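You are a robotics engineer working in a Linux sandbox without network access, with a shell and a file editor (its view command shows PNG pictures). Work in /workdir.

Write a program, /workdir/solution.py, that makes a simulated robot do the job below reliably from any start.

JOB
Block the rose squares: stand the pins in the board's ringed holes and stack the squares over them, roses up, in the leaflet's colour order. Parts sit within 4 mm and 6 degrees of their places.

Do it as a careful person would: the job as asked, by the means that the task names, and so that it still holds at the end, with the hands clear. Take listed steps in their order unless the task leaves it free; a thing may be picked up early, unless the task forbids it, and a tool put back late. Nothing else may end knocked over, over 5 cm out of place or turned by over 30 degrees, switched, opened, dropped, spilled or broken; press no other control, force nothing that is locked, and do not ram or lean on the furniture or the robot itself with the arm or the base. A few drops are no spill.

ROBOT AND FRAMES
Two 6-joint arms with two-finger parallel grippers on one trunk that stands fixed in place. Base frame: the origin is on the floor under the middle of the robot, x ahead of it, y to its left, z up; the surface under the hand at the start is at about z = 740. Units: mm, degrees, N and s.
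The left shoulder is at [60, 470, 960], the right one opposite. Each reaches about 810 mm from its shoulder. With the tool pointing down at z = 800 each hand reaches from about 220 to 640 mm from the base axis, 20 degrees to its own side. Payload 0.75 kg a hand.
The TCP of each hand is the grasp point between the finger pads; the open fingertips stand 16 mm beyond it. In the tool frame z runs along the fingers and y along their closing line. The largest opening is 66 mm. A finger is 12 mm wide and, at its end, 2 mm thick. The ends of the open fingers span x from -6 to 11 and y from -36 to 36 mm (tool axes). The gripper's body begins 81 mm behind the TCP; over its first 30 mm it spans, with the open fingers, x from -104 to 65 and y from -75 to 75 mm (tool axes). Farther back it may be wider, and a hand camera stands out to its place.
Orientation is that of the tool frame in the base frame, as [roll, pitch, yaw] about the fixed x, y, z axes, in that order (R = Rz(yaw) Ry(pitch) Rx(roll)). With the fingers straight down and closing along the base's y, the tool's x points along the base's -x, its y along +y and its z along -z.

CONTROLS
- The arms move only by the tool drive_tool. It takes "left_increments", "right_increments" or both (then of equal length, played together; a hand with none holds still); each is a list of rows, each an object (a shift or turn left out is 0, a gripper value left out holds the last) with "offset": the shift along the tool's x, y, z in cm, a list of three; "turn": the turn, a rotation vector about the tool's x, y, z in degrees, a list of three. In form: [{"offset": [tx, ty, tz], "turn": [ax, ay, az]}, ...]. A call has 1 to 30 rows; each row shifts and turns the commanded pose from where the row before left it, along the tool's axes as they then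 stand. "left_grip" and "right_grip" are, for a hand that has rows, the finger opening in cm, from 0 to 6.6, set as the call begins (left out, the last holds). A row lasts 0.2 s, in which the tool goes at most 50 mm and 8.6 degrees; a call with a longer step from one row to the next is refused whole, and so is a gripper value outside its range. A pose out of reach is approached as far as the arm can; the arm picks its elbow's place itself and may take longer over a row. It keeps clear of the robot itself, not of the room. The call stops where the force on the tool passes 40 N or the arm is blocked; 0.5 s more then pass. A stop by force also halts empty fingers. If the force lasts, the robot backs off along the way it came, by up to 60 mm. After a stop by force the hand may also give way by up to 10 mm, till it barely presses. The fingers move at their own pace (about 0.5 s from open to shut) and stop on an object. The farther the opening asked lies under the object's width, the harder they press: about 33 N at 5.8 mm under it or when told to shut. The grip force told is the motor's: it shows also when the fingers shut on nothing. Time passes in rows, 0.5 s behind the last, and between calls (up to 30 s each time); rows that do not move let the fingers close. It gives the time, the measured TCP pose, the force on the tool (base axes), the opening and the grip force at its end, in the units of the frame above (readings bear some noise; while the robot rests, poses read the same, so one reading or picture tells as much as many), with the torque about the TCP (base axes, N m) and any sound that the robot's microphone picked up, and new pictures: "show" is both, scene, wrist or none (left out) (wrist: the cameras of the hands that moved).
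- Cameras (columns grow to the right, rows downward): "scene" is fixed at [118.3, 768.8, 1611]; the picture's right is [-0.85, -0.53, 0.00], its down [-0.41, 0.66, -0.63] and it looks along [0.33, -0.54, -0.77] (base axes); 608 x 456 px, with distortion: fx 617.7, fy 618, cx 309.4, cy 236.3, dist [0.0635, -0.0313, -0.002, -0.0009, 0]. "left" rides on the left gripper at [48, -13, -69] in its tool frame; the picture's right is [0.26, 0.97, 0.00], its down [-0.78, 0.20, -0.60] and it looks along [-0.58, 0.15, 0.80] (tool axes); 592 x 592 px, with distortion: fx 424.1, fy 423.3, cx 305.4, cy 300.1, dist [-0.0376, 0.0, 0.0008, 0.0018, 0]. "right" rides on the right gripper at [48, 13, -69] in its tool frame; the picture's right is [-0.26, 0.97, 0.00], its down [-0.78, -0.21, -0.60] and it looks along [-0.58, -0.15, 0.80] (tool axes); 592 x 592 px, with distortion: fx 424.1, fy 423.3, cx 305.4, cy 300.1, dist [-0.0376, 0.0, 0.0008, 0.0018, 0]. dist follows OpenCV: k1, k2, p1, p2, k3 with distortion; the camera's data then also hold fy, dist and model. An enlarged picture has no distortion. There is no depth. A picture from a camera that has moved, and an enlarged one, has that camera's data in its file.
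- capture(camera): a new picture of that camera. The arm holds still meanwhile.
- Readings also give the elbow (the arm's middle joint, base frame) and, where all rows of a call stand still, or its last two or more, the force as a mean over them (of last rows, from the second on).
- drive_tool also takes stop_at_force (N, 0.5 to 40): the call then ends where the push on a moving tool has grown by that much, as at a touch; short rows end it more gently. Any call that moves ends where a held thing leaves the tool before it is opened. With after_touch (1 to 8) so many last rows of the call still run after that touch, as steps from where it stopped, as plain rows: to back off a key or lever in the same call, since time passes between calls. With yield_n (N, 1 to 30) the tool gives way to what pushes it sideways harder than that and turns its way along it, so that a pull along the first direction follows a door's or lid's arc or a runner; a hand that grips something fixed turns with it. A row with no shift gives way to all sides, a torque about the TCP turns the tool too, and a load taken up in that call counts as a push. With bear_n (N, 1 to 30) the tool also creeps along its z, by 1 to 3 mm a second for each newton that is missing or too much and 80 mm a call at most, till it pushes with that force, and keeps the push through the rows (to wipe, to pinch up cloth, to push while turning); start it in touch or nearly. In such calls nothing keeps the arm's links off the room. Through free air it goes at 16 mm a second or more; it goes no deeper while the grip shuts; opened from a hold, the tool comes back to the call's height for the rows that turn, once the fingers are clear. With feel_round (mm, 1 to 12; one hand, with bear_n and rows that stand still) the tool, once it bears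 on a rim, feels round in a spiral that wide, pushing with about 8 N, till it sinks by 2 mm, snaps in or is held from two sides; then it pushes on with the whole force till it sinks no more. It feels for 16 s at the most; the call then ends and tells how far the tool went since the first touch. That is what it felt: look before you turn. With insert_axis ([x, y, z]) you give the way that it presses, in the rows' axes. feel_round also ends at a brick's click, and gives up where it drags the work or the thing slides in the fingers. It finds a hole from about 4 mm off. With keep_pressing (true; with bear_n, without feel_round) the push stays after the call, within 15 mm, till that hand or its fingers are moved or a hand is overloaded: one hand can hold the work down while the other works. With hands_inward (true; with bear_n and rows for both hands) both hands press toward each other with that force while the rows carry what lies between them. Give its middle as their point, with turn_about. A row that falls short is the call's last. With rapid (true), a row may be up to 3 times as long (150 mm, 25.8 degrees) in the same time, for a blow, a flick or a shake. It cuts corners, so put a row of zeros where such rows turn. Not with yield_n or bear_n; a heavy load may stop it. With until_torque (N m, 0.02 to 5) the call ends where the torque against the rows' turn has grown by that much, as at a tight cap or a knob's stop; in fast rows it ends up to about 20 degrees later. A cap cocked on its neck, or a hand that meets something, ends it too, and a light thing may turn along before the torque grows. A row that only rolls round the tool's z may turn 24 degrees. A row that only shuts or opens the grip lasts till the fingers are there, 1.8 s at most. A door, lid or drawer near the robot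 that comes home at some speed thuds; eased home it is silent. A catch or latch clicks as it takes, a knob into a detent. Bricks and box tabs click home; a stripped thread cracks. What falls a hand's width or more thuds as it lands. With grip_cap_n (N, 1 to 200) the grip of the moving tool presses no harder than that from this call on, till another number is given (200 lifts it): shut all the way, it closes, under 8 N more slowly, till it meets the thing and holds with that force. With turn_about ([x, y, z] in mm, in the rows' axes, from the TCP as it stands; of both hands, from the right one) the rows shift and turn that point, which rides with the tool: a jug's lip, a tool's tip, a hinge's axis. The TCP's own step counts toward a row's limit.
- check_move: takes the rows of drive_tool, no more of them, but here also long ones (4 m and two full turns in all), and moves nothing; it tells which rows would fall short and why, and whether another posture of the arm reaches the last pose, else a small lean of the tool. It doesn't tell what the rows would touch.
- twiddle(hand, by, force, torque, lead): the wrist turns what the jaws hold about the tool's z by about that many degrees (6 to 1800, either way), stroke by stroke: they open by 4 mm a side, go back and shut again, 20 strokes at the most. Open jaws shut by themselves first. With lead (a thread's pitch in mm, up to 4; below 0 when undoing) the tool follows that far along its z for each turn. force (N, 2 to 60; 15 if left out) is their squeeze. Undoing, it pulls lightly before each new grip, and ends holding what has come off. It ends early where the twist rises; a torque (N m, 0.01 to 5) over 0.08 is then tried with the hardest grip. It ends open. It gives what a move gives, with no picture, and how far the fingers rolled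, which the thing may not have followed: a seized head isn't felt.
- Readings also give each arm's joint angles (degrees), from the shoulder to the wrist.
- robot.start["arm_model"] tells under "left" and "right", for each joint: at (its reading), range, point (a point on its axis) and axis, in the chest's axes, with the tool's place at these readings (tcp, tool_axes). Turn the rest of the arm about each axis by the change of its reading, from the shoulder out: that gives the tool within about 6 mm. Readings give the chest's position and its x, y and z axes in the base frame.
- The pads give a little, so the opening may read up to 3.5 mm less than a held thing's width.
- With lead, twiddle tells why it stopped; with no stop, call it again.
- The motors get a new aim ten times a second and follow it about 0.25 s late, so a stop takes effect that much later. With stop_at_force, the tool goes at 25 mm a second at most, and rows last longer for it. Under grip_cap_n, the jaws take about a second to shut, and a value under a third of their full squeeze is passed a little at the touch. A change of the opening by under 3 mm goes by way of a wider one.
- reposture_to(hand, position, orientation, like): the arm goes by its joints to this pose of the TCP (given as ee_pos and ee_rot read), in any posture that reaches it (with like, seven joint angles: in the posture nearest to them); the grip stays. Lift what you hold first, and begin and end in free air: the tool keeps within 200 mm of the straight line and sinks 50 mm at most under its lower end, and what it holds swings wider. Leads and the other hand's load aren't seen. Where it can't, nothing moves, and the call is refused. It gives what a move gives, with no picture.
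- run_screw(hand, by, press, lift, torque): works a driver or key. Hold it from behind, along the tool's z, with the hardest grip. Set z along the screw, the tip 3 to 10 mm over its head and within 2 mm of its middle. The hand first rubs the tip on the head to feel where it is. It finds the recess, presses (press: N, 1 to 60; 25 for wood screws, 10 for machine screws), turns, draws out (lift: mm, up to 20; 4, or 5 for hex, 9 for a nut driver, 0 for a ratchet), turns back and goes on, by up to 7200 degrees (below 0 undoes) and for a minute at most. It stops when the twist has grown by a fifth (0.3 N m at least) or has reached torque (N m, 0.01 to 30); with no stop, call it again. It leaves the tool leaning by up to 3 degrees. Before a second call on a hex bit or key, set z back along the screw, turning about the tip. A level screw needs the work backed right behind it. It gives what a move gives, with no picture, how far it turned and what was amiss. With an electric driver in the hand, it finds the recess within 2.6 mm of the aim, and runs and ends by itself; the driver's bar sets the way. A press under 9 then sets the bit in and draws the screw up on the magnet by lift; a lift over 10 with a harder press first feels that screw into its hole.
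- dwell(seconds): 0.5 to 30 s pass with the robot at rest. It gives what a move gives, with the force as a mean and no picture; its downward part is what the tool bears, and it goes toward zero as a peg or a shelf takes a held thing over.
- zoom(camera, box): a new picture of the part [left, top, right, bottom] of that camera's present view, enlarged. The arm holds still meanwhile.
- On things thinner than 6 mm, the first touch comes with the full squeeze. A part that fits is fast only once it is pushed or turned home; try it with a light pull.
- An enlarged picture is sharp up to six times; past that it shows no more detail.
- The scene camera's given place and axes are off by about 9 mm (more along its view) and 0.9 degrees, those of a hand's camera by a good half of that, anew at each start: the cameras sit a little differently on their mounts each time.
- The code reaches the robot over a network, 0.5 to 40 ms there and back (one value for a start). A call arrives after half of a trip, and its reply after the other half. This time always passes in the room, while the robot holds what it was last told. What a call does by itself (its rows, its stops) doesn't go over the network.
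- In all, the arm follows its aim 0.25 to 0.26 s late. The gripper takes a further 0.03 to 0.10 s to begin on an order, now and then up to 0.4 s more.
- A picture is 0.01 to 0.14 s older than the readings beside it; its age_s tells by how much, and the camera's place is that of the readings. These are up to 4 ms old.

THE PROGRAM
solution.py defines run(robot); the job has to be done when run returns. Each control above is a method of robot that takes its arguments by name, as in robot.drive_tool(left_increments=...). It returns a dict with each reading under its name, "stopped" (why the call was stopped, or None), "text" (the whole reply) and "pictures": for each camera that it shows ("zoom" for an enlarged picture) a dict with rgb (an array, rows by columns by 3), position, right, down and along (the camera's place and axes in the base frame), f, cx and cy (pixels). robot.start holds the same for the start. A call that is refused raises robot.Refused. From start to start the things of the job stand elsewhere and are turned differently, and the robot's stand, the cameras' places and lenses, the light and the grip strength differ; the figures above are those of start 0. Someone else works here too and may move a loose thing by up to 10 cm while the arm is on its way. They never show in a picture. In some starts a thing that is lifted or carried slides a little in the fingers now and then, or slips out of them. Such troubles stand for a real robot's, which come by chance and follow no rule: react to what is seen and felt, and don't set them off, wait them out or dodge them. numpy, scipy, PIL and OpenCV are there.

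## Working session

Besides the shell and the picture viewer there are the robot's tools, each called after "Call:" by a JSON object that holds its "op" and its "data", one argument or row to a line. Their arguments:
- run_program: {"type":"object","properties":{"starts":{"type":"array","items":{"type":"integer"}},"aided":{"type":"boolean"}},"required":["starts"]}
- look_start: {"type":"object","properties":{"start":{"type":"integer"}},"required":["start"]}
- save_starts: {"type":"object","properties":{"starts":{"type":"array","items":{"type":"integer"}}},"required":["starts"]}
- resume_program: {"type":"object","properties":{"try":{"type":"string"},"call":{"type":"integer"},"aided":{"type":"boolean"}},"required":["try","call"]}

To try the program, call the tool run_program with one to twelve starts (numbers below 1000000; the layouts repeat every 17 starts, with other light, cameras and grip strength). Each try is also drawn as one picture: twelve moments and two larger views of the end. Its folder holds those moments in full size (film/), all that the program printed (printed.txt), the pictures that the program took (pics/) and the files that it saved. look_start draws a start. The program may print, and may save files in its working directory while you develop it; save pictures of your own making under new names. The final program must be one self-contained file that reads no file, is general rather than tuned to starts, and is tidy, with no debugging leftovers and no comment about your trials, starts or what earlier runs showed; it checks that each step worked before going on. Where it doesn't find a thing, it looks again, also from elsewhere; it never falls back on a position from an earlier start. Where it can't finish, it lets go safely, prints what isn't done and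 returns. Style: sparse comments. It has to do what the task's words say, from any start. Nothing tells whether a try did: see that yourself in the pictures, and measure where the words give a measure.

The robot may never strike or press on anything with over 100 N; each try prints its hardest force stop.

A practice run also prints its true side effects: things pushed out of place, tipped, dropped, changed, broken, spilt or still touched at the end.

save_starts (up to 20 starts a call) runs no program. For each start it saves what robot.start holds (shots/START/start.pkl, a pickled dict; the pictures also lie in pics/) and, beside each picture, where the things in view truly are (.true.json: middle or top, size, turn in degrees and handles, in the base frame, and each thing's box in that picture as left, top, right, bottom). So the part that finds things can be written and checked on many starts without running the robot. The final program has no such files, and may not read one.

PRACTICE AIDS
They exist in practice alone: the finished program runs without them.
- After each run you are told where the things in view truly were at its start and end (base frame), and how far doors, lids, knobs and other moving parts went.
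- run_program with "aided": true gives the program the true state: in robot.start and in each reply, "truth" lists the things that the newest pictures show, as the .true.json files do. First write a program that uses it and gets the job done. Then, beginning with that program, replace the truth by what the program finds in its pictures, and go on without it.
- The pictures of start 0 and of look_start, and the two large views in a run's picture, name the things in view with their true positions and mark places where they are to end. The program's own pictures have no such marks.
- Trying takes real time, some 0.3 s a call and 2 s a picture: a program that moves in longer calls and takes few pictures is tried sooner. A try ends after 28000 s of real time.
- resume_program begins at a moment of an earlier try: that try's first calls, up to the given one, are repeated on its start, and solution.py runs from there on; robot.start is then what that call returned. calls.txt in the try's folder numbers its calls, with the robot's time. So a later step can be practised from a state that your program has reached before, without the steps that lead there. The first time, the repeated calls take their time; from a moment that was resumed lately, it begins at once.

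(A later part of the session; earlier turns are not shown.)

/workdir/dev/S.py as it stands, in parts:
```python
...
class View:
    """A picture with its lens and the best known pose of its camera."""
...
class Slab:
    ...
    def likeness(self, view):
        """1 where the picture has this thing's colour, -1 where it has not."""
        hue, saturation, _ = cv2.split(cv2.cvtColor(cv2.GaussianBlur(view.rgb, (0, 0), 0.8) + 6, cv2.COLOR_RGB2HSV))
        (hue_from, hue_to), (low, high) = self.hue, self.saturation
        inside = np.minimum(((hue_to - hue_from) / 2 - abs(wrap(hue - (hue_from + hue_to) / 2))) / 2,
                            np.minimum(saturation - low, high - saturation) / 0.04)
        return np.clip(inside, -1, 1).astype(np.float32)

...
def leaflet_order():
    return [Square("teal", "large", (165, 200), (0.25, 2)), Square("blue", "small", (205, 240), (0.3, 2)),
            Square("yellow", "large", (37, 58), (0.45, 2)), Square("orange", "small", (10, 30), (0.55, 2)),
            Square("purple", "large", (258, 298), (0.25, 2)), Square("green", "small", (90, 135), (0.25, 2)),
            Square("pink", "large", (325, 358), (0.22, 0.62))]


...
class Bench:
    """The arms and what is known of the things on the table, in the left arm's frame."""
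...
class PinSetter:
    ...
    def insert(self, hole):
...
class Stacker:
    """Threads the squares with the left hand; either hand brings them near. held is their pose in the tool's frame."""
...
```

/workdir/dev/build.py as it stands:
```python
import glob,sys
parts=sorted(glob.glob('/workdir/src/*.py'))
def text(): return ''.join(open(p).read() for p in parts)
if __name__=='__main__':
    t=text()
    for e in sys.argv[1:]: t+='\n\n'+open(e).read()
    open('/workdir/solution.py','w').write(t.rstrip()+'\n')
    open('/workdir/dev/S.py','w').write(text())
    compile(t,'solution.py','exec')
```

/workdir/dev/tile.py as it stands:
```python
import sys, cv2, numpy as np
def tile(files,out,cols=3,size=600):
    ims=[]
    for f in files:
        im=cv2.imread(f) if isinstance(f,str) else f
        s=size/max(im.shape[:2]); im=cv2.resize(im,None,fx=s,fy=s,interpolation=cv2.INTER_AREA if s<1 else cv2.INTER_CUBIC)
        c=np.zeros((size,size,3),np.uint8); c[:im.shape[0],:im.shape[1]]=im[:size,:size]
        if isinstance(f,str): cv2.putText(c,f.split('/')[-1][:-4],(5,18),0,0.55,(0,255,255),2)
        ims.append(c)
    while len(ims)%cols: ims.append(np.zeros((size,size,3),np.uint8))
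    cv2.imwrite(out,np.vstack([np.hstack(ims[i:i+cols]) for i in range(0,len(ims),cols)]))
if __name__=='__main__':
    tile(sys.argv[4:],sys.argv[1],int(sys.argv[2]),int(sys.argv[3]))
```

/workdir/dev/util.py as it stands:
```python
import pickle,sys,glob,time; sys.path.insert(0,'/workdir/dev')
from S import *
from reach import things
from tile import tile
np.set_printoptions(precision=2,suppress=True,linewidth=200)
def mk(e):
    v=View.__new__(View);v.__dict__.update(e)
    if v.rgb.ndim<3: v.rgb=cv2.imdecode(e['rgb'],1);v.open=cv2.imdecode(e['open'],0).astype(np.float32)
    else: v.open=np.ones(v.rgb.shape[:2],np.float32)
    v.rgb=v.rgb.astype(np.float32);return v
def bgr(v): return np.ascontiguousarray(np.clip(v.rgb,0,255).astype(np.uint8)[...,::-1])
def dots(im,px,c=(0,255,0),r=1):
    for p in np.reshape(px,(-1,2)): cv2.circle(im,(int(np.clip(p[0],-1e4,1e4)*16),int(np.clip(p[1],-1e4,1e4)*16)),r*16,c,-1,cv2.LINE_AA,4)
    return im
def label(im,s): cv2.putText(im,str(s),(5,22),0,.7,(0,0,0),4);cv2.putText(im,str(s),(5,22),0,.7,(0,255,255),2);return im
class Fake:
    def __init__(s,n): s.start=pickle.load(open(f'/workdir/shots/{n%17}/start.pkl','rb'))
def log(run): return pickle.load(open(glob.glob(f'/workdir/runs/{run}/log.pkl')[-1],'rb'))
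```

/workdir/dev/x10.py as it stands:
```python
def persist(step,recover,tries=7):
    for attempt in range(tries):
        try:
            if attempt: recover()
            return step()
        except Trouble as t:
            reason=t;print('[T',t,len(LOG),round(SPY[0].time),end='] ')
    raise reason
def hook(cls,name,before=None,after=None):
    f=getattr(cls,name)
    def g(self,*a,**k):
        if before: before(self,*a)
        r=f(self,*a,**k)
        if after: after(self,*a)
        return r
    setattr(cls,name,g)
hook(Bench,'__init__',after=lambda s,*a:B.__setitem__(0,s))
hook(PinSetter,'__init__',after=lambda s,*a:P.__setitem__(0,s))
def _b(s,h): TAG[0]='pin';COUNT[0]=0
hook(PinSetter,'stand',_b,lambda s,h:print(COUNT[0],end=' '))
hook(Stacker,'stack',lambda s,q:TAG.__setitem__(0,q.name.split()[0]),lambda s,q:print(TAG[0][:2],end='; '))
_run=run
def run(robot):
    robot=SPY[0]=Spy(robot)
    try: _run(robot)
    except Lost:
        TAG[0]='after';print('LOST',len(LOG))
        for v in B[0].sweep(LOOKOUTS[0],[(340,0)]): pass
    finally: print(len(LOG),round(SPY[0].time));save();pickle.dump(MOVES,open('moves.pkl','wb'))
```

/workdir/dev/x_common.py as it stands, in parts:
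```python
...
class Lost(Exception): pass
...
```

Call:
{"op": "run_program", "data": {
  "starts": [57,58,59,60,61,62,63,64,65,66,67,68],
  "aided": false
}}

```text
start 57: the program ran to its end; ended at 1551 s after 1202 calls; force stops 1, the hardest at 40 N; side effects: none; picture: runs/038_start57/film.png
truly, at the start (base frame, mm): blocking board middle [633.0, 98.0, 752.0], turned -88.0 degrees; blocking pin middle [388.0, 89.0, 789.0], turned -87.0 degrees; blocking pin middle [424.0, 91.0, 789.0], turned -87.0 degrees; blocking pin middle [390.0, 49.0, 789.0], turned -87.0 degrees; blocking pin middle [426.0, 51.0, 789.0], turned -87.0 degrees; large rose square middle [456.0, 240.0, 747.0], turned -29.0 degrees; large rose square middle [648.0, -191.0, 747.0], turned -19.0 degrees; large rose square middle [680.0, 309.0, 747.0], turned -18.0 degrees; large rose square middle [436.0, -146.0, 747.0], turned -1.0 degrees; blocking pin middle [392.0, 9.0, 789.0], turned -87.0 degrees; blocking pin middle [428.0, 11.0, 789.0], turned -87.0 degrees; blocking pin middle [394.0, -31.0, 789.0], turned -87.0 degrees; blocking pin middle [430.0, -29.0, 789.0], turned -87.0 degrees; small rose square middle [435.0, -336.0, 747.0], turned -147.0 degrees; small rose square middle [591.0, 451.0, 747.0], turned -174.0 degrees; small rose square middle [609.0, -338.0, 747.0], turned 92.0 degrees
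truly, at the end (base frame, mm): blocking board middle [633.0, 98.0, 752.0], turned -88.0 degrees; blocking pin middle [671.0, 130.0, 789.0], turned -73.0 degrees; blocking pin middle [668.0, 210.0, 789.0], turned -72.0 degrees; blocking pin middle [591.0, 127.0, 789.0], turned -73.0 degrees; blocking pin middle [588.0, 207.0, 790.0], turned -72.0 degrees; large rose square middle [629.0, 168.0, 772.0], turned 2.0 degrees; large rose square middle [629.0, 168.0, 787.0], turned 2.0 degrees; large rose square middle [630.0, 169.0, 802.0], turned 2.0 degrees; large rose square middle [630.0, 168.0, 817.0], turned 2.0 degrees; blocking pin middle [654.0, 69.0, 790.0], turned -55.0 degrees; blocking pin middle [597.0, 6.0, 789.0], turned -76.0 degrees; blocking pin middle [593.0, 66.0, 790.0], turned -73.0 degrees; small rose square middle [626.0, 38.0, 772.0], turned -88.0 degrees; small rose square middle [623.0, 38.0, 787.0], turned 92.0 degrees; small rose square middle [623.0, 37.0, 802.0], turned -87.0 degrees; mobile spiral middle [469.0, -498.0, 754.0], turned -90.0 degrees
Trying again, as the left hand did not get to its place.
Trying again, as a hole is out of reach.
Trying again, as the teal square is not where it was.
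Trying again, as the fingers missed the yellow square.
Trying again, as the green square did not go over its pins.
Done: the pins stand in the ringed holes and the squares are stacked over them.

start 58: the program ran to its end; ended at 861 s after 709 calls; force stops 0; side effects: none; picture: runs/038_start58/film.png
truly, at the start (base frame, mm): blocking board middle [498.0, 195.0, 752.0], turned 81.0 degrees; blocking pin middle [322.0, 230.0, 789.0], turned -96.0 degrees; blocking pin middle [358.0, 227.0, 789.0], turned -96.0 degrees; blocking pin middle [318.0, 190.0, 789.0], turned -96.0 degrees; blocking pin middle [354.0, 187.0, 789.0], turned -96.0 degrees; large rose square middle [318.0, 447.0, 747.0], turned -70.0 degrees; large rose square middle [490.0, -31.0, 747.0], turned 13.0 degrees; large rose square middle [554.0, 424.0, 747.0], turned 87.0 degrees; large rose square middle [360.0, -93.0, 747.0], turned 88.0 degrees; blocking pin middle [314.0, 151.0, 789.0], turned -96.0 degrees; blocking pin middle [350.0, 147.0, 789.0], turned -96.0 degrees; blocking pin middle [310.0, 111.0, 789.0], turned -96.0 degrees; blocking pin middle [346.0, 107.0, 789.0], turned -96.0 degrees; small rose square middle [382.0, -232.0, 747.0], turned -173.0 degrees; small rose square middle [442.0, 510.0, 747.0], turned -95.0 degrees; small rose square middle [598.0, -206.0, 747.0], turned -71.0 degrees
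truly, at the end (base frame, mm): blocking board middle [498.0, 195.0, 752.0], turned 81.0 degrees; blocking pin middle [520.0, 81.0, 790.0], turned -87.0 degrees; blocking pin middle [442.0, 93.0, 789.0], turned -102.0 degrees; blocking pin middle [532.0, 159.0, 790.0], turned -83.0 degrees; blocking pin middle [542.0, 219.0, 790.0], turned -77.0 degrees; large rose square middle [486.0, 127.0, 772.0], turned -99.0 degrees; large rose square middle [488.0, 126.0, 787.0], turned -9.0 degrees; large rose square middle [486.0, 125.0, 802.0], turned 81.0 degrees; large rose square middle [486.0, 126.0, 817.0], turned 81.0 degrees; blocking pin middle [454.0, 172.0, 789.0], turned -83.0 degrees; blocking pin middle [551.0, 278.0, 790.0], turned -70.0 degrees; blocking pin middle [483.0, 228.0, 789.0], turned -72.0 degrees; blocking pin middle [492.0, 287.0, 789.0], turned -68.0 degrees; small rose square middle [517.0, 253.0, 772.0], turned -99.0 degrees; small rose square middle [516.0, 253.0, 787.0], turned -99.0 degrees; small rose square middle [516.0, 253.0, 802.0], turned 81.0 degrees
Done: the pins stand in the ringed holes and the squares are stacked over them.

start 59: the program ran to its end; ended at 1009 s after 803 calls; force stops 0; side effects: none; picture: runs/038_start59/film.png
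truly, at the start (base frame, mm): blocking board middle [556.0, 157.0, 752.0], turned -89.0 degrees; blocking pin middle [384.0, 266.0, 789.0], turned -108.0 degrees; blocking pin middle [418.0, 255.0, 789.0], turned -108.0 degrees; blocking pin middle [372.0, 228.0, 789.0], turned -108.0 degrees; blocking pin middle [406.0, 217.0, 789.0], turned -108.0 degrees; large rose square middle [369.0, 378.0, 747.0], turned -67.0 degrees; large rose square middle [563.0, -113.0, 747.0], turned -71.0 degrees; large rose square middle [522.0, 443.0, 747.0], turned -168.0 degrees; large rose square middle [379.0, -99.0, 747.0], turned -128.0 degrees; blocking pin middle [359.0, 190.0, 789.0], turned -108.0 degrees; blocking pin middle [393.0, 179.0, 789.0], turned -108.0 degrees; blocking pin middle [347.0, 152.0, 789.0], turned -108.0 degrees; blocking pin middle [381.0, 141.0, 789.0], turned -108.0 degrees; small rose square middle [363.0, -240.0, 747.0], turned 86.0 degrees; small rose square middle [354.0, 512.0, 747.0], turned 158.0 degrees; small rose square middle [468.0, -237.0, 747.0], turned -85.0 degrees
truly, at the end (base frame, mm): blocking board middle [556.0, 157.0, 752.0], turned -88.0 degrees; blocking pin middle [595.0, 188.0, 789.0], turned -104.0 degrees; blocking pin middle [513.0, 266.0, 789.0], turned -102.0 degrees; blocking pin middle [593.0, 268.0, 789.0], turned -95.0 degrees; blocking pin middle [576.0, 127.0, 790.0], turned -107.0 degrees; large rose square middle [553.0, 227.0, 772.0], turned -88.0 degrees; large rose square middle [556.0, 226.0, 787.0], turned 2.0 degrees; large rose square middle [554.0, 225.0, 802.0], turned -179.0 degrees; large rose square middle [555.0, 228.0, 817.0], turned -88.0 degrees; blocking pin middle [515.0, 186.0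, 789.0], turned -102.0 degrees; blocking pin middle [518.0, 66.0, 790.0], turned -113.0 degrees; blocking pin middle [516.0, 126.0, 790.0], turned -106.0 degrees; small rose square middle [548.0, 97.0, 772.0], turned 91.0 degrees; small rose square middle [546.0, 96.0, 787.0], turned 92.0 degrees; small rose square middle [545.0, 96.0, 802.0], turned 1.0 degrees; mobile spiral middle [369.0, -464.0, 754.0], turned -90.0 degrees
Done: the pins stand in the ringed holes and the squares are stacked over them.

start 60: the program ran to its end; ended at 1053 s after 852 calls; force stops 0; side effects: none; picture: runs/038_start60/film.png
truly, at the start (base frame, mm): blocking board middle [486.0, 145.0, 752.0], turned -90.0 degrees; blocking pin middle [324.0, 160.0, 789.0], turned -96.0 degrees; blocking pin middle [360.0, 157.0, 789.0], turned -96.0 degrees; blocking pin middle [320.0, 121.0, 789.0], turned -96.0 degrees; blocking pin middle [356.0, 117.0, 789.0], turned -96.0 degrees; large rose square middle [321.0, 291.0, 747.0], turned 112.0 degrees; large rose square middle [543.0, -66.0, 747.0], turned -97.0 degrees; large rose square middle [549.0, 356.0, 747.0], turned 98.0 degrees; large rose square middle [341.0, -85.0, 747.0], turned -171.0 degrees; blocking pin middle [316.0, 81.0, 789.0], turned -96.0 degrees; blocking pin middle [351.0, 77.0, 789.0], turned -96.0 degrees; blocking pin middle [311.0, 41.0, 789.0], turned -96.0 degrees; blocking pin middle [347.0, 37.0, 789.0], turned -96.0 degrees; small rose square middle [333.0, -226.0, 747.0], turned -82.0 degrees; small rose square middle [425.0, 463.0, 747.0], turned 81.0 degrees; small rose square middle [528.0, -230.0, 747.0], turned 167.0 degrees
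truly, at the end (base frame, mm): blocking board middle [486.0, 145.0, 752.0], turned -90.0 degrees; blocking pin middle [525.0, 176.0, 790.0], turned -77.0 degrees; blocking pin middle [525.0, 255.0, 789.0], turned -74.0 degrees; blocking pin middle [445.0, 175.0, 790.0], turned -81.0 degrees; blocking pin middle [445.0, 255.0, 789.0], turned -75.0 degrees; large rose square middle [485.0, 216.0, 772.0], turned 90.0 degrees; large rose square middle [485.0, 214.0, 787.0], turned -89.0 degrees; large rose square middle [485.0, 215.0, 802.0], turned 90.0 degrees; large rose square middle [486.0, 216.0, 817.0], turned -89.0 degrees; blocking pin middle [506.0, 56.0, 790.0], turned -84.0 degrees; blocking pin middle [446.0, 55.0, 790.0], turned -91.0 degrees; blocking pin middle [445.0, 115.0, 790.0], turned -86.0 degrees; small rose square middle [474.0, 86.0, 772.0], turned -90.0 degrees; small rose square middle [476.0, 86.0, 787.0], turned 0.0 degrees; small rose square middle [475.0, 88.0, 802.0], turned -179.0 degrees; mobile spiral middle [369.0, -448.0, 754.0], turned -90.0 degrees
Trying again, as the blue square is not where it was.
Done: the pins stand in the ringed holes and the squares are stacked over them.

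start 61: the program ran to its end; ended at 1005 s after 809 calls; force stops 0; side effects: none; picture: runs/038_start61/film.png
truly, at the start (base frame, mm): blocking board middle [536.0, 219.0, 752.0], turned -81.0 degrees; blocking pin middle [292.0, 249.0, 789.0], turned -91.0 degrees; blocking pin middle [328.0, 249.0, 789.0], turned -91.0 degrees; blocking pin middle [291.0, 209.0, 789.0], turned -91.0 degrees; blocking pin middle [327.0, 209.0, 789.0], turned -91.0 degrees; large rose square middle [354.0, 367.0, 747.0], turned -64.0 degrees; large rose square middle [574.0, -30.0, 747.0], turned -72.0 degrees; large rose square middle [685.0, 478.0, 747.0], turned -179.0 degrees; large rose square middle [385.0, -16.0, 747.0], turned 27.0 degrees; blocking pin middle [290.0, 169.0, 789.0], turned -91.0 degrees; blocking pin middle [326.0, 169.0, 789.0], turned -91.0 degrees; blocking pin middle [289.0, 129.0, 789.0], turned -91.0 degrees; blocking pin middle [325.0, 129.0, 789.0], turned -91.0 degrees; small rose square middle [372.0, -185.0, 747.0], turned -53.0 degrees; small rose square middle [425.0, 491.0, 747.0], turned -88.0 degrees; small rose square middle [626.0, -180.0, 747.0], turned -23.0 degrees
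truly, at the end (base frame, mm): blocking board middle [536.0, 219.0, 752.0], turned -81.0 degrees; blocking pin middle [571.0, 254.0, 789.0], turned -70.0 degrees; blocking pin middle [559.0, 333.0, 789.0], turned -65.0 degrees; blocking pin middle [491.0, 242.0, 789.0], turned -72.0 degrees; blocking pin middle [480.0, 322.0, 789.0], turned -67.0 degrees; large rose square middle [523.0, 288.0, 772.0], turned -81.0 degrees; large rose square middle [524.0, 289.0, 787.0], turned 9.0 degrees; large rose square middle [524.0, 289.0, 802.0], turned -171.0 degrees; large rose square middle [525.0, 288.0, 817.0], turned 99.0 degrees; blocking pin middle [569.0, 134.0, 790.0], turned -75.0 degrees; blocking pin middle [560.0, 193.0, 790.0], turned -73.0 degrees; blocking pin middle [510.0, 124.0, 789.0], turned -78.0 degrees; blocking pin middle [500.0, 183.0, 789.0], turned -74.0 degrees; small rose square middle [535.0, 158.0, 772.0], turned -82.0 degrees; small rose square middle [534.0, 159.0, 787.0], turned -171.0 degrees; small rose square middle [533.0, 158.0, 802.0], turned 8.0 degrees
Trying again, as the green square is not where it was.
Done: the pins stand in the ringed holes and the squares are stacked over them.

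start 62: the program ran to its end; ended at 1041 s after 822 calls; force stops 0; side effects: none; picture: runs/038_start62/film.png
truly, at the start (base frame, mm): blocking board middle [511.0, 106.0, 752.0], turned -100.0 degrees; blocking pin middle [308.0, 206.0, 789.0], turned -91.0 degrees; blocking pin middle [344.0, 205.0, 789.0], turned -91.0 degrees; blocking pin middle [308.0, 166.0, 789.0], turned -91.0 degrees; blocking pin middle [344.0, 165.0, 789.0], turned -91.0 degrees; large rose square middle [318.0, 373.0, 747.0], turned 98.0 degrees; large rose square middle [502.0, -117.0, 747.0], turned -99.0 degrees; large rose square middle [570.0, 323.0, 747.0], turned 84.0 degrees; large rose square middle [344.0, -136.0, 747.0], turned -7.0 degrees; blocking pin middle [307.0, 126.0, 789.0], turned -91.0 degrees; blocking pin middle [343.0, 125.0, 789.0], turned -91.0 degrees; blocking pin middle [306.0, 86.0, 789.0], turned -91.0 degrees; blocking pin middle [342.0, 85.0, 789.0], turned -91.0 degrees; small rose square middle [347.0, -288.0, 747.0], turned -171.0 degrees; small rose square middle [446.0, 405.0, 747.0], turned -154.0 degrees; small rose square middle [499.0, -274.0, 747.0], turned 168.0 degrees
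truly, at the end (base frame, mm): blocking board middle [511.0, 106.0, 752.0], turned -100.0 degrees; blocking pin middle [556.0, 128.0, 789.0], turned -80.0 degrees; blocking pin middle [570.0, 207.0, 789.0], turned -75.0 degrees; blocking pin middle [477.0, 142.0, 789.0], turned -82.0 degrees; blocking pin middle [491.0, 221.0, 789.0], turned -76.0 degrees; large rose square middle [522.0, 176.0, 772.0], turned 80.0 degrees; large rose square middle [523.0, 175.0, 787.0], turned -99.0 degrees; large rose square middle [522.0, 175.0, 802.0], turned 81.0 degrees; large rose square middle [524.0, 176.0, 817.0], turned -10.0 degrees; blocking pin middle [455.0, 24.0, 790.0], turned -86.0 degrees; blocking pin middle [465.0, 83.0, 790.0], turned -85.0 degrees; small rose square middle [488.0, 49.0, 772.0], turned -100.0 degrees; small rose square middle [491.0, 47.0, 787.0], turned -100.0 degrees; small rose square middle [490.0, 47.0, 802.0], turned -100.0 degrees; mobile spiral middle [369.0, -448.0, 754.0], turned -90.0 degrees; mobile spiral middle [369.0, -514.0, 754.0], turned -90.0 degrees
Trying again, as the orange square is not where it was.
Done: the pins stand in the ringed holes and the squares are stacked over them.

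start 63: the program ran to its end; ended at 1088 s after 889 calls; force stops 0; side effects: none; picture: runs/038_start63/film.png
truly, at the start (base frame, mm): blocking board middle [523.0, 161.0, 752.0], turned -90.0 degrees; blocking pin middle [302.0, 143.0, 789.0], turned -66.0 degrees; blocking pin middle [335.0, 157.0, 789.0], turned -66.0 degrees; blocking pin middle [318.0, 106.0, 789.0], turned -66.0 degrees; blocking pin middle [351.0, 121.0, 789.0], turned -66.0 degrees; large rose square middle [337.0, 348.0, 747.0], turned -87.0 degrees; large rose square middle [525.0, -58.0, 747.0], turned -104.0 degrees; large rose square middle [542.0, 410.0, 747.0], turned -102.0 degrees; large rose square middle [340.0, -109.0, 747.0], turned -143.0 degrees; blocking pin middle [335.0, 70.0, 789.0], turned -66.0 degrees; blocking pin middle [367.0, 84.0, 789.0], turned -66.0 degrees; blocking pin middle [351.0, 33.0, 789.0], turned -66.0 degrees; blocking pin middle [384.0, 48.0, 789.0], turned -66.0 degrees; small rose square middle [327.0, -248.0, 747.0], turned 177.0 degrees; small rose square middle [367.0, 500.0, 747.0], turned 101.0 degrees; small rose square middle [602.0, -200.0, 747.0], turned -136.0 degrees
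truly, at the end (base frame, mm): blocking board middle [523.0, 161.0, 752.0], turned -90.0 degrees; blocking pin middle [564.0, 191.0, 789.0], turned -42.0 degrees; blocking pin middle [564.0, 271.0, 789.0], turned -38.0 degrees; blocking pin middle [484.0, 191.0, 789.0], turned -45.0 degrees; blocking pin middle [484.0, 272.0, 789.0], turned -40.0 degrees; large rose square middle [523.0, 232.0, 772.0], turned -90.0 degrees; large rose square middle [525.0, 230.0, 787.0], turned -90.0 degrees; large rose square middle [522.0, 231.0, 802.0], turned -90.0 degrees; large rose square middle [524.0, 232.0, 817.0], turned -90.0 degrees; blocking pin middle [483.0, 132.0, 789.0], turned -50.0 degrees; small rose square middle [511.0, 101.0, 772.0], turned -90.0 degrees; small rose square middle [513.0, 100.0, 787.0], turned 90.0 degrees; small rose square middle [512.0, 102.0, 802.0], turned -90.0 degrees; mobile spiral middle [369.0, -464.0, 754.0], turned -90.0 degrees; mobile spiral middle [369.0, -530.0, 754.0], turned -90.0 degrees; mobile spiral middle [369.0, -398.0, 754.0], turned -90.0 degrees
Trying again, as the blue square did not go over its pins.
Done: the pins stand in the ringed holes and the squares are stacked over them.

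start 64: the program ran to its end; ended at 1099 s after 845 calls; force stops 0; side effects: none; picture: runs/038_start64/film.png
truly, at the start (base frame, mm): blocking board middle [538.0, 150.0, 752.0], turned -90.0 degrees; blocking pin middle [341.0, 171.0, 789.0], turned -81.0 degrees; blocking pin middle [377.0, 177.0, 789.0], turned -81.0 degrees; blocking pin middle [347.0, 132.0, 789.0], turned -81.0 degrees; blocking pin middle [383.0, 138.0, 789.0], turned -81.0 degrees; large rose square middle [347.0, 373.0, 747.0], turned 179.0 degrees; large rose square middle [513.0, -67.0, 747.0], turned -8.0 degrees; large rose square middle [573.0, 392.0, 747.0], turned 132.0 degrees; large rose square middle [347.0, -96.0, 747.0], turned 76.0 degrees; blocking pin middle [354.0, 92.0, 789.0], turned -81.0 degrees; blocking pin middle [389.0, 98.0, 789.0], turned -81.0 degrees; blocking pin middle [360.0, 53.0, 789.0], turned -81.0 degrees; blocking pin middle [396.0, 59.0, 789.0], turned -81.0 degrees; small rose square middle [319.0, -231.0, 747.0], turned -132.0 degrees; small rose square middle [403.0, 577.0, 747.0], turned 136.0 degrees; small rose square middle [666.0, -162.0, 747.0], turned -12.0 degrees
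truly, at the end (base frame, mm): blocking board middle [538.0, 150.0, 752.0], turned -90.0 degrees; blocking pin middle [577.0, 180.0, 790.0], turned -71.0 degrees; blocking pin middle [578.0, 260.0, 790.0], turned -65.0 degrees; blocking pin middle [497.0, 180.0, 790.0], turned -66.0 degrees; blocking pin middle [498.0, 260.0, 789.0], turned -66.0 degrees; large rose square middle [539.0, 219.0, 772.0], turned -180.0 degrees; large rose square middle [538.0, 219.0, 787.0], turned 90.0 degrees; large rose square middle [537.0, 220.0, 802.0], turned 92.0 degrees; large rose square middle [535.0, 219.0, 817.0], turned 90.0 degrees; blocking pin middle [557.0, 60.0, 790.0], turned -73.0 degrees; blocking pin middle [557.0, 120.0, 790.0], turned -76.0 degrees; blocking pin middle [498.0, 60.0, 789.0], turned -62.0 degrees; blocking pin middle [498.0, 120.0, 789.0], turned -67.0 degrees; small rose square middle [528.0, 90.0, 772.0], turned -90.0 degrees; small rose square middle [528.0, 88.0, 787.0], turned 90.0 degrees; small rose square middle [526.0, 91.0, 802.0], turned 0.0 degrees
Trying again, as the green square slipped out of the fingers.
Done: the pins stand in the ringed holes and the squares are stacked over them.

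start 65: the program ran to its end; ended at 1033 s after 815 calls; force stops 0; side effects: none; picture: runs/038_start65/film.png
truly, at the start (base frame, mm): blocking board middle [581.0, 112.0, 752.0], turned -88.0 degrees; blocking pin middle [381.0, 174.0, 789.0], turned -78.0 degrees; blocking pin middle [416.0, 182.0, 789.0], turned -78.0 degrees; blocking pin middle [389.0, 135.0, 789.0], turned -78.0 degrees; blocking pin middle [425.0, 143.0, 789.0], turned -78.0 degrees; large rose square middle [403.0, 306.0, 747.0], turned 89.0 degrees; large rose square middle [578.0, -94.0, 747.0], turned -88.0 degrees; large rose square middle [600.0, 346.0, 747.0], turned -164.0 degrees; large rose square middle [427.0, -107.0, 747.0], turned 52.0 degrees; blocking pin middle [398.0, 96.0, 789.0], turned -78.0 degrees; blocking pin middle [433.0, 103.0, 789.0], turned -78.0 degrees; blocking pin middle [406.0, 57.0, 789.0], turned -78.0 degrees; blocking pin middle [441.0, 64.0, 789.0], turned -78.0 degrees; small rose square middle [401.0, -257.0, 747.0], turned -144.0 degrees; small rose square middle [452.0, 448.0, 747.0], turned -1.0 degrees; small rose square middle [604.0, -277.0, 747.0], turned 60.0 degrees
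truly, at the end (base frame, mm): blocking board middle [581.0, 112.0, 752.0], turned -88.0 degrees; blocking pin middle [619.0, 145.0, 790.0], turned -72.0 degrees; blocking pin middle [617.0, 224.0, 789.0], turned -65.0 degrees; blocking pin middle [539.0, 142.0, 790.0], turned -69.0 degrees; blocking pin middle [537.0, 220.0, 789.0], turned -68.0 degrees; large rose square middle [578.0, 182.0, 772.0], turned 92.0 degrees; large rose square middle [577.0, 182.0, 787.0], turned -88.0 degrees; large rose square middle [579.0, 183.0, 802.0], turned -178.0 degrees; large rose square middle [579.0, 183.0, 817.0], turned 92.0 degrees; blocking pin middle [602.0, 83.0, 789.0], turned -73.0 degrees; blocking pin middle [545.0, 21.0, 789.0], turned -72.0 degrees; blocking pin middle [542.0, 81.0, 789.0], turned -75.0 degrees; small rose square middle [574.0, 53.0, 772.0], turned -88.0 degrees; small rose square middle [573.0, 54.0, 787.0], turned -87.0 degrees; small rose square middle [572.0, 53.0, 802.0], turned 92.0 degrees; mobile spiral middle [419.0, -448.0, 754.0], turned -90.0 degrees
Trying again, as the pink square is not where it was.
Done: the pins stand in the ringed holes and the squares are stacked over them.

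start 66: the program ran to its end; ended at 1184 s after 923 calls; force stops 9, the hardest at 40 N; side effects: none; picture: runs/038_start66/film.png
truly, at the start (base frame, mm): blocking board middle [644.0, 103.0, 752.0], turned -99.0 degrees; blocking pin middle [413.0, 171.0, 789.0], turned -86.0 degrees; blocking pin middle [449.0, 174.0, 789.0], turned -86.0 degrees; blocking pin middle [416.0, 132.0, 789.0], turned -86.0 degrees; blocking pin middle [452.0, 134.0, 789.0], turned -86.0 degrees; large rose square middle [461.0, 291.0, 747.0], turned -109.0 degrees; large rose square middle [667.0, -132.0, 747.0], turned -116.0 degrees; large rose square middle [654.0, 342.0, 747.0], turned -157.0 degrees; large rose square middle [487.0, -124.0, 747.0], turned 20.0 degrees; blocking pin middle [419.0, 92.0, 789.0], turned -86.0 degrees; blocking pin middle [455.0, 94.0, 789.0], turned -86.0 degrees; blocking pin middle [422.0, 52.0, 789.0], turned -86.0 degrees; blocking pin middle [458.0, 54.0, 789.0], turned -86.0 degrees; small rose square middle [428.0, -266.0, 747.0], turned -59.0 degrees; small rose square middle [494.0, 479.0, 747.0], turned 84.0 degrees; small rose square middle [625.0, -292.0, 747.0], turned 5.0 degrees
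truly, at the end (base frame, mm): blocking board middle [643.0, 103.0, 752.0], turned -99.0 degrees; blocking pin middle [687.0, 127.0, 789.0], turned -75.0 degrees; blocking pin middle [699.0, 206.0, 789.0], turned -70.0 degrees; blocking pin middle [608.0, 139.0, 789.0], turned -75.0 degrees; blocking pin middle [620.0, 218.0, 789.0], turned -70.0 degrees; large rose square middle [653.0, 174.0, 772.0], turned 172.0 degrees; large rose square middle [655.0, 173.0, 787.0], turned -99.0 degrees; large rose square middle [652.0, 172.0, 802.0], turned 171.0 degrees; large rose square middle [654.0, 173.0, 817.0], turned -8.0 degrees; blocking pin middle [650.0, 11.0, 789.0], turned -109.0 degrees; blocking pin middle [658.0, 70.0, 790.0], turned -79.0 degrees; blocking pin middle [598.0, 79.0, 790.0], turned -79.0 degrees; small rose square middle [622.0, 46.0, 772.0], turned -8.0 degrees; small rose square middle [623.0, 46.0, 787.0], turned 82.0 degrees; small rose square middle [624.0, 46.0, 802.0], turned 82.0 degrees; mobile spiral middle [469.0, -448.0, 754.0], turned -90.0 degrees
Trying again, as the left hand did not get to its place.
Trying again, as a hole is out of reach.
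Trying again, as the yellow square is not where it was.
Done: the pins stand in the ringed holes and the squares are stacked over them.

start 67: the program ran to its end; ended at 1018 s after 818 calls; force stops 0; side effects: none; picture: runs/038_start67/film.png
truly, at the start (base frame, mm): blocking board middle [534.0, 73.0, 752.0], turned -84.0 degrees; blocking pin middle [306.0, 124.0, 789.0], turned -64.0 degrees; blocking pin middle [338.0, 140.0, 789.0], turned -64.0 degrees; blocking pin middle [324.0, 88.0, 789.0], turned -64.0 degrees; blocking pin middle [356.0, 104.0, 789.0], turned -64.0 degrees; large rose square middle [340.0, 308.0, 747.0], turned -65.0 degrees; large rose square middle [612.0, -144.0, 747.0], turned -170.0 degrees; large rose square middle [480.0, 295.0, 747.0], turned -101.0 degrees; large rose square middle [370.0, -156.0, 747.0], turned 125.0 degrees; blocking pin middle [342.0, 53.0, 789.0], turned -64.0 degrees; blocking pin middle [374.0, 69.0, 789.0], turned -64.0 degrees; blocking pin middle [359.0, 17.0, 789.0], turned -64.0 degrees; blocking pin middle [391.0, 33.0, 789.0], turned -64.0 degrees; small rose square middle [330.0, -330.0, 747.0], turned 75.0 degrees; small rose square middle [478.0, 426.0, 747.0], turned 78.0 degrees; small rose square middle [532.0, -281.0, 747.0], turned -72.0 degrees
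truly, at the end (base frame, mm): blocking board middle [534.0, 73.0, 752.0], turned -84.0 degrees; blocking pin middle [569.0, 108.0, 789.0], turned -40.0 degrees; blocking pin middle [561.0, 187.0, 789.0], turned -42.0 degrees; blocking pin middle [490.0, 99.0, 789.0], turned -42.0 degrees; blocking pin middle [482.0, 179.0, 790.0], turned -46.0 degrees; large rose square middle [525.0, 143.0, 772.0], turned -84.0 degrees; large rose square middle [526.0, 144.0, 787.0], turned -84.0 degrees; large rose square middle [527.0, 143.0, 802.0], turned -86.0 degrees; large rose square middle [526.0, 143.0, 817.0], turned -173.0 degrees; blocking pin middle [504.0, -20.0, 790.0], turned -63.0 degrees; blocking pin middle [557.0, 45.0, 789.0], turned -52.0 degrees; small rose square middle [530.0, 12.0, 772.0], turned -173.0 degrees; small rose square middle [531.0, 12.0, 787.0], turned 97.0 degrees; small rose square middle [529.0, 14.0, 802.0], turned 6.0 degrees; mobile spiral middle [369.0, -498.0, 754.0], turned -90.0 degrees; mobile spiral middle [369.0, -432.0, 754.0], turned -90.0 degrees
Trying again, as the green square is not where it was.
Done: the pins stand in the ringed holes and the squares are stacked over them.

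start 68: the program ran to its end; ended at 969 s after 790 calls; force stops 0; side effects: none; picture: runs/038_start68/film.png
truly, at the start (base frame, mm): blocking board middle [524.0, 152.0, 752.0], turned 179.0 degrees; blocking pin middle [304.0, 206.0, 789.0], turned -97.0 degrees; blocking pin middle [339.0, 201.0, 789.0], turned -97.0 degrees; blocking pin middle [298.0, 166.0, 789.0], turned -97.0 degrees; blocking pin middle [334.0, 162.0, 789.0], turned -97.0 degrees; large rose square middle [357.0, 409.0, 747.0], turned 87.0 degrees; large rose square middle [515.0, -69.0, 747.0], turned 151.0 degrees; large rose square middle [552.0, 332.0, 747.0], turned -145.0 degrees; large rose square middle [333.0, -56.0, 747.0], turned -85.0 degrees; blocking pin middle [293.0, 126.0, 789.0], turned -97.0 degrees; blocking pin middle [329.0, 122.0, 789.0], turned -97.0 degrees; blocking pin middle [288.0, 87.0, 789.0], turned -97.0 degrees; blocking pin middle [324.0, 82.0, 789.0], turned -97.0 degrees; small rose square middle [352.0, -235.0, 747.0], turned 138.0 degrees; small rose square middle [638.0, 495.0, 747.0], turned 133.0 degrees; small rose square middle [609.0, -225.0, 747.0], turned 118.0 degrees
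truly, at the end (base frame, mm): blocking board middle [524.0, 152.0, 752.0], turned 179.0 degrees; blocking pin middle [632.0, 110.0, 790.0], turned -78.0 degrees; blocking pin middle [553.0, 111.0, 789.0], turned -85.0 degrees; blocking pin middle [633.0, 190.0, 790.0], turned -73.0 degrees; blocking pin middle [553.0, 191.0, 790.0], turned -79.0 degrees; large rose square middle [592.0, 151.0, 772.0], turned -1.0 degrees; large rose square middle [594.0, 150.0, 787.0], turned 179.0 degrees; large rose square middle [593.0, 151.0, 802.0], turned 179.0 degrees; large rose square middle [592.0, 150.0, 817.0], turned -91.0 degrees; small rose square middle [464.0, 163.0, 772.0], turned -91.0 degrees; small rose square middle [463.0, 163.0, 787.0], turned 89.0 degrees; small rose square middle [461.0, 163.0, 802.0], turned 89.0 degrees; mobile spiral middle [369.0, -464.0, 754.0], turned -90.0 degrees; mobile spiral middle [369.0, -530.0, 754.0], turned -90.0 degrees; mobile spiral middle [369.0, -398.0, 754.0], turned -90.0 degrees; mobile spiral middle [369.0, -332.0, 754.0], turned -90.0 degrees
Trying again, as the green square is not where it was.
Done: the pins stand in the ringed holes and the squares are stacked over them.
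```

```bash
cd /workdir && ls runs/038_start66/pics | tail -4; head -5 runs/038_start66/calls.txt | cut -c1-250; grep -n -i "stop" runs/038_start66/calls.txt runs/038_start57/calls.txt | cut -c1-260; cat > dev/ends.py <<'E'
import sys,glob,cv2,numpy as np
sys.path.insert(0,'/workdir/dev')
from tile import tile
ims=[]
for d in sorted(glob.glob('/workdir/runs/%s_start*'%sys.argv[1]),key=lambda d:int(d.split('start')[1])):
    f=sorted(glob.glob(d+'/pics/*left*.png')+glob.glob(d+'/pics/*left*.jpg'),key=lambda f:int(f.split('/')[-1].split('_')[0]))[-1]
    im=cv2.imread(f)[:430];cv2.putText(im,d.split('_')[-1],(5,22),0,.7,(0,0,0),4);cv2.putText(im,d.split('_')[-1],(5,22),0,.7,(0,255,255),2);ims.append(im)
while len(ims)%3: ims.append(ims[0]*0)
cv2.imwrite('/workdir/dev/t.png',np.vstack([np.hstack(ims[i:i+3]) for i in range(0,len(ims),3)]))
E
python3 dev/ends.py 038
```

```text
975_left.json
975_left.png
983_left.json
983_left.png
1 1.8 s reposture_to
2 3.5 s reposture_to
3 5.8 s reposture_to
4 6.8 s dwell
5 6.8 s capture
```

View /workdir/dev/t.png

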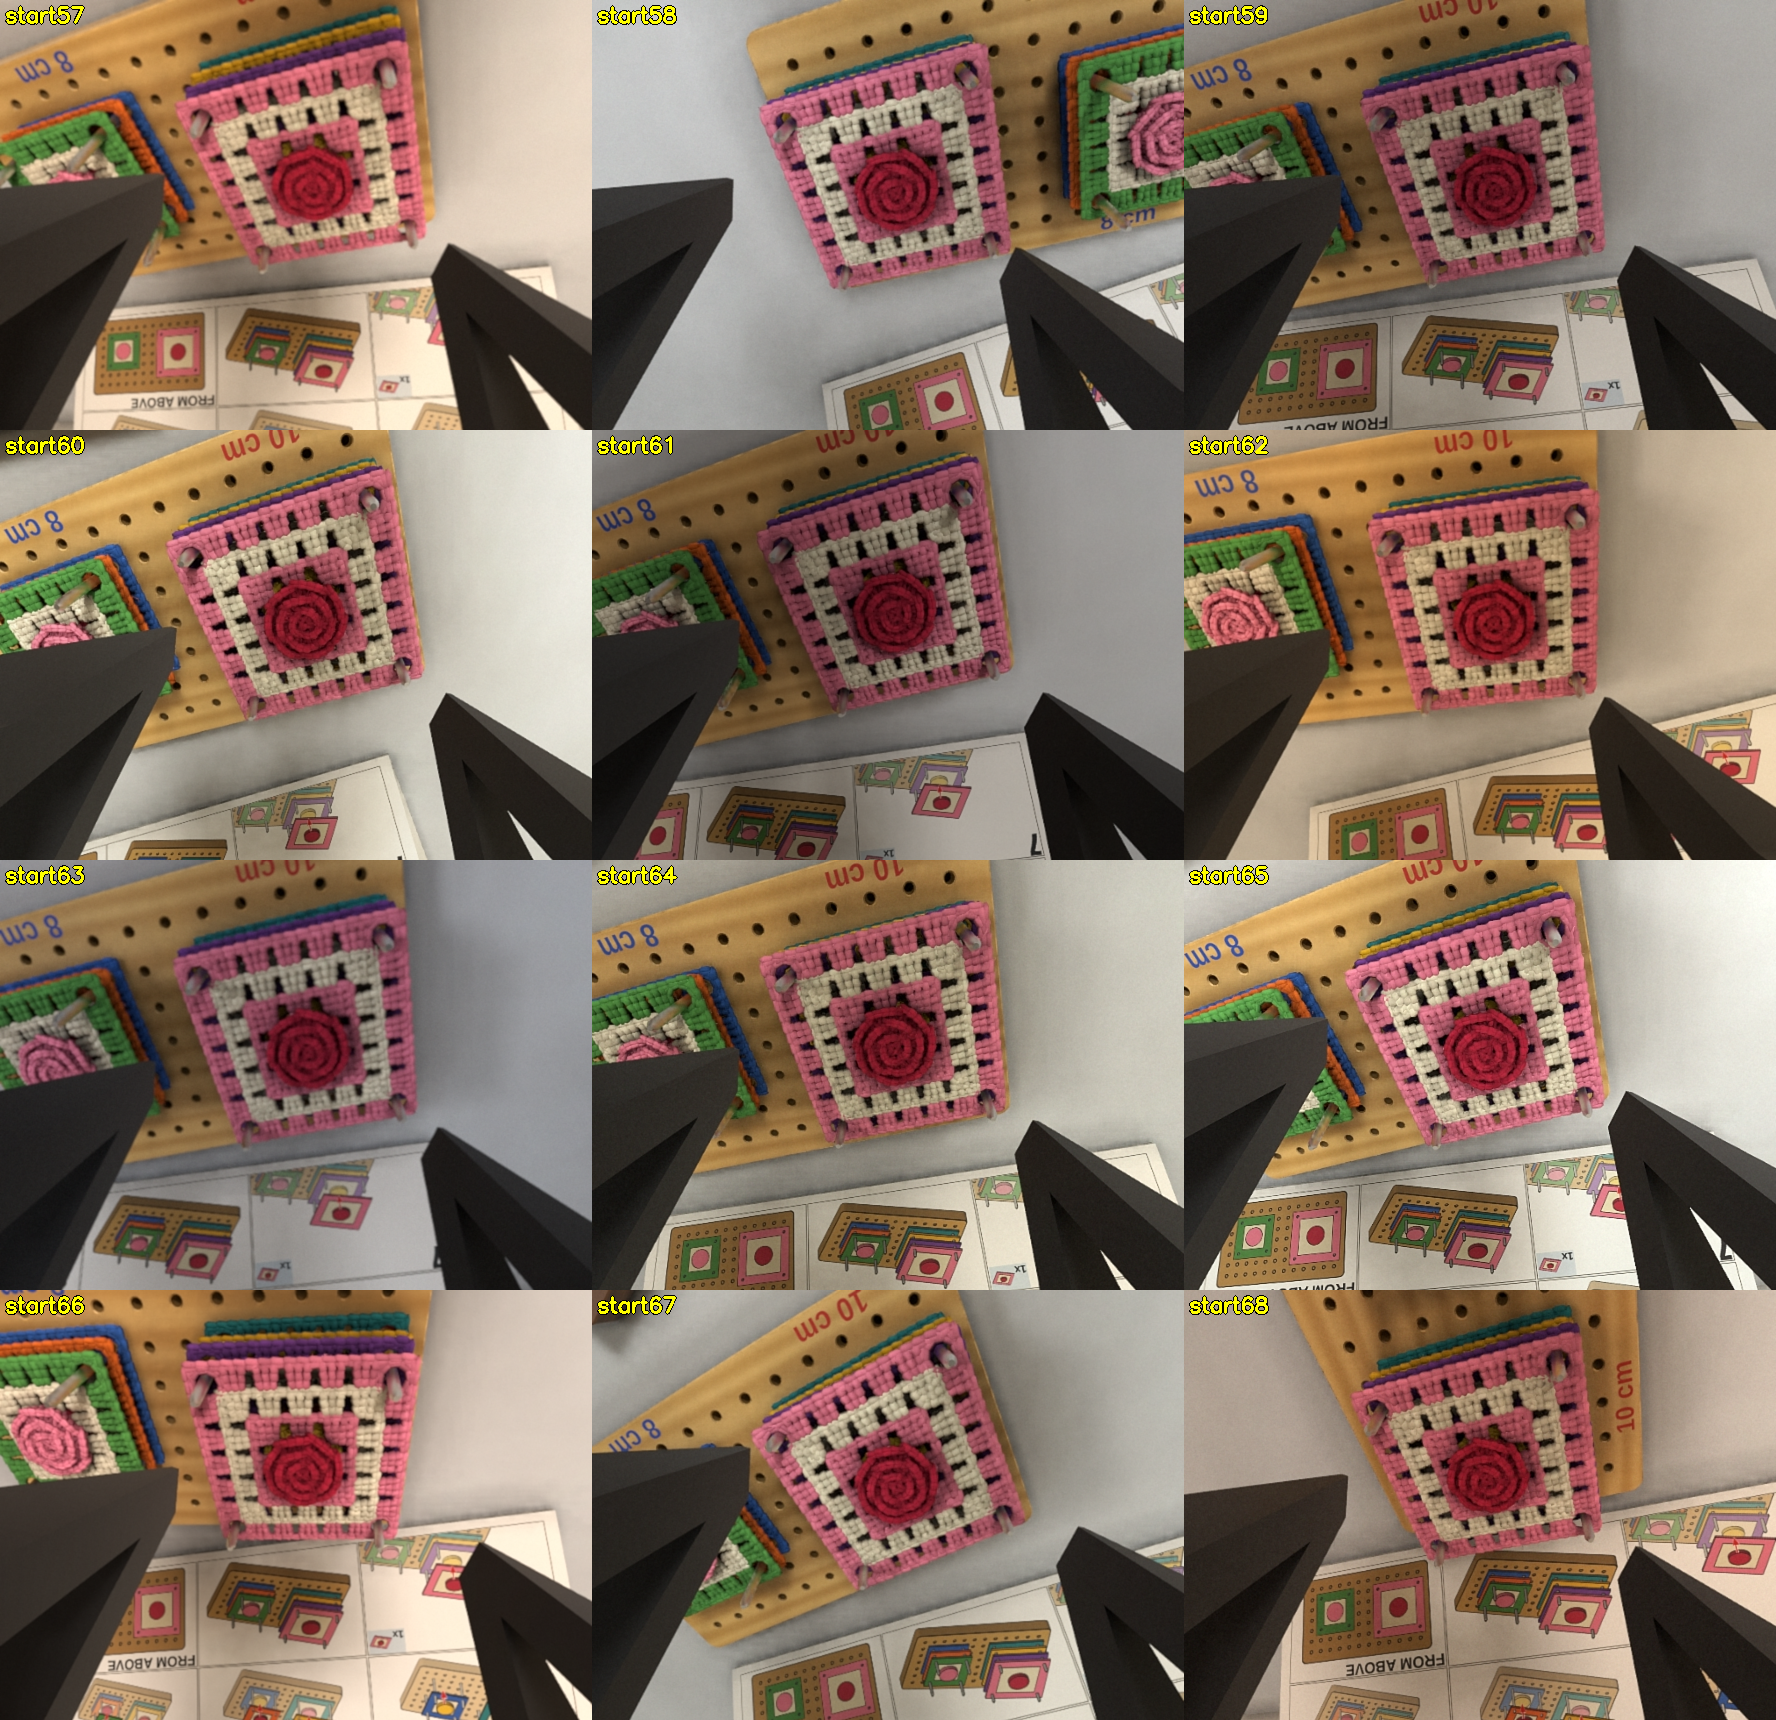

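```bash
cd /workdir && cat > dev/ends2.py <<'E'
from util import *
import json
Q=leaflet_order();ims=[]
for d in sorted(glob.glob('/workdir/runs/%s_start*'%sys.argv[1]),key=lambda d:int(d.split('start')[1])):
    F=sorted(glob.glob(d+'/pics/*left*.png'),key=lambda f:int(f.split('/')[-1].split('_')[0]))[::-1];pick=F[0]
    for f in F[1:30]:
        v=View.__new__(View);v.rgb=cv2.imread(f)[:300,150:450,::-1].astype(np.float32)
        g,b=[(Q[k].likeness(v)>0).mean() for k in (5,1)]
        if .08<g<.3 and b>.003: pick=f;break
    ims.append(label(cv2.imread(pick)[:360,40:560].copy(),d.split('_')[-1]))
while len(ims)%3: ims.append(ims[0]*0)
cv2.imwrite('/workdir/dev/t.png',np.vstack([np.hstack(ims[i:i+3]) for i in range(0,len(ims),3)]))
E
(cd dev && python3 ends2.py 038); cat > dev/x14.py <<'E'
def _no_stack(self,q): raise Lost()
Stacker.stack=_no_stack
Bench_sweep=Bench.sweep
def _sw(self,near,stands=((430,0),(340,25),(340,-25))):
    return [] if TAG[0]=='after' else Bench_sweep(self,near,stands)
Bench.sweep=_sw
E
python3 dev/build.py dev/x_common.py dev/x10.py dev/x14.py
```

```text
(no output)
```

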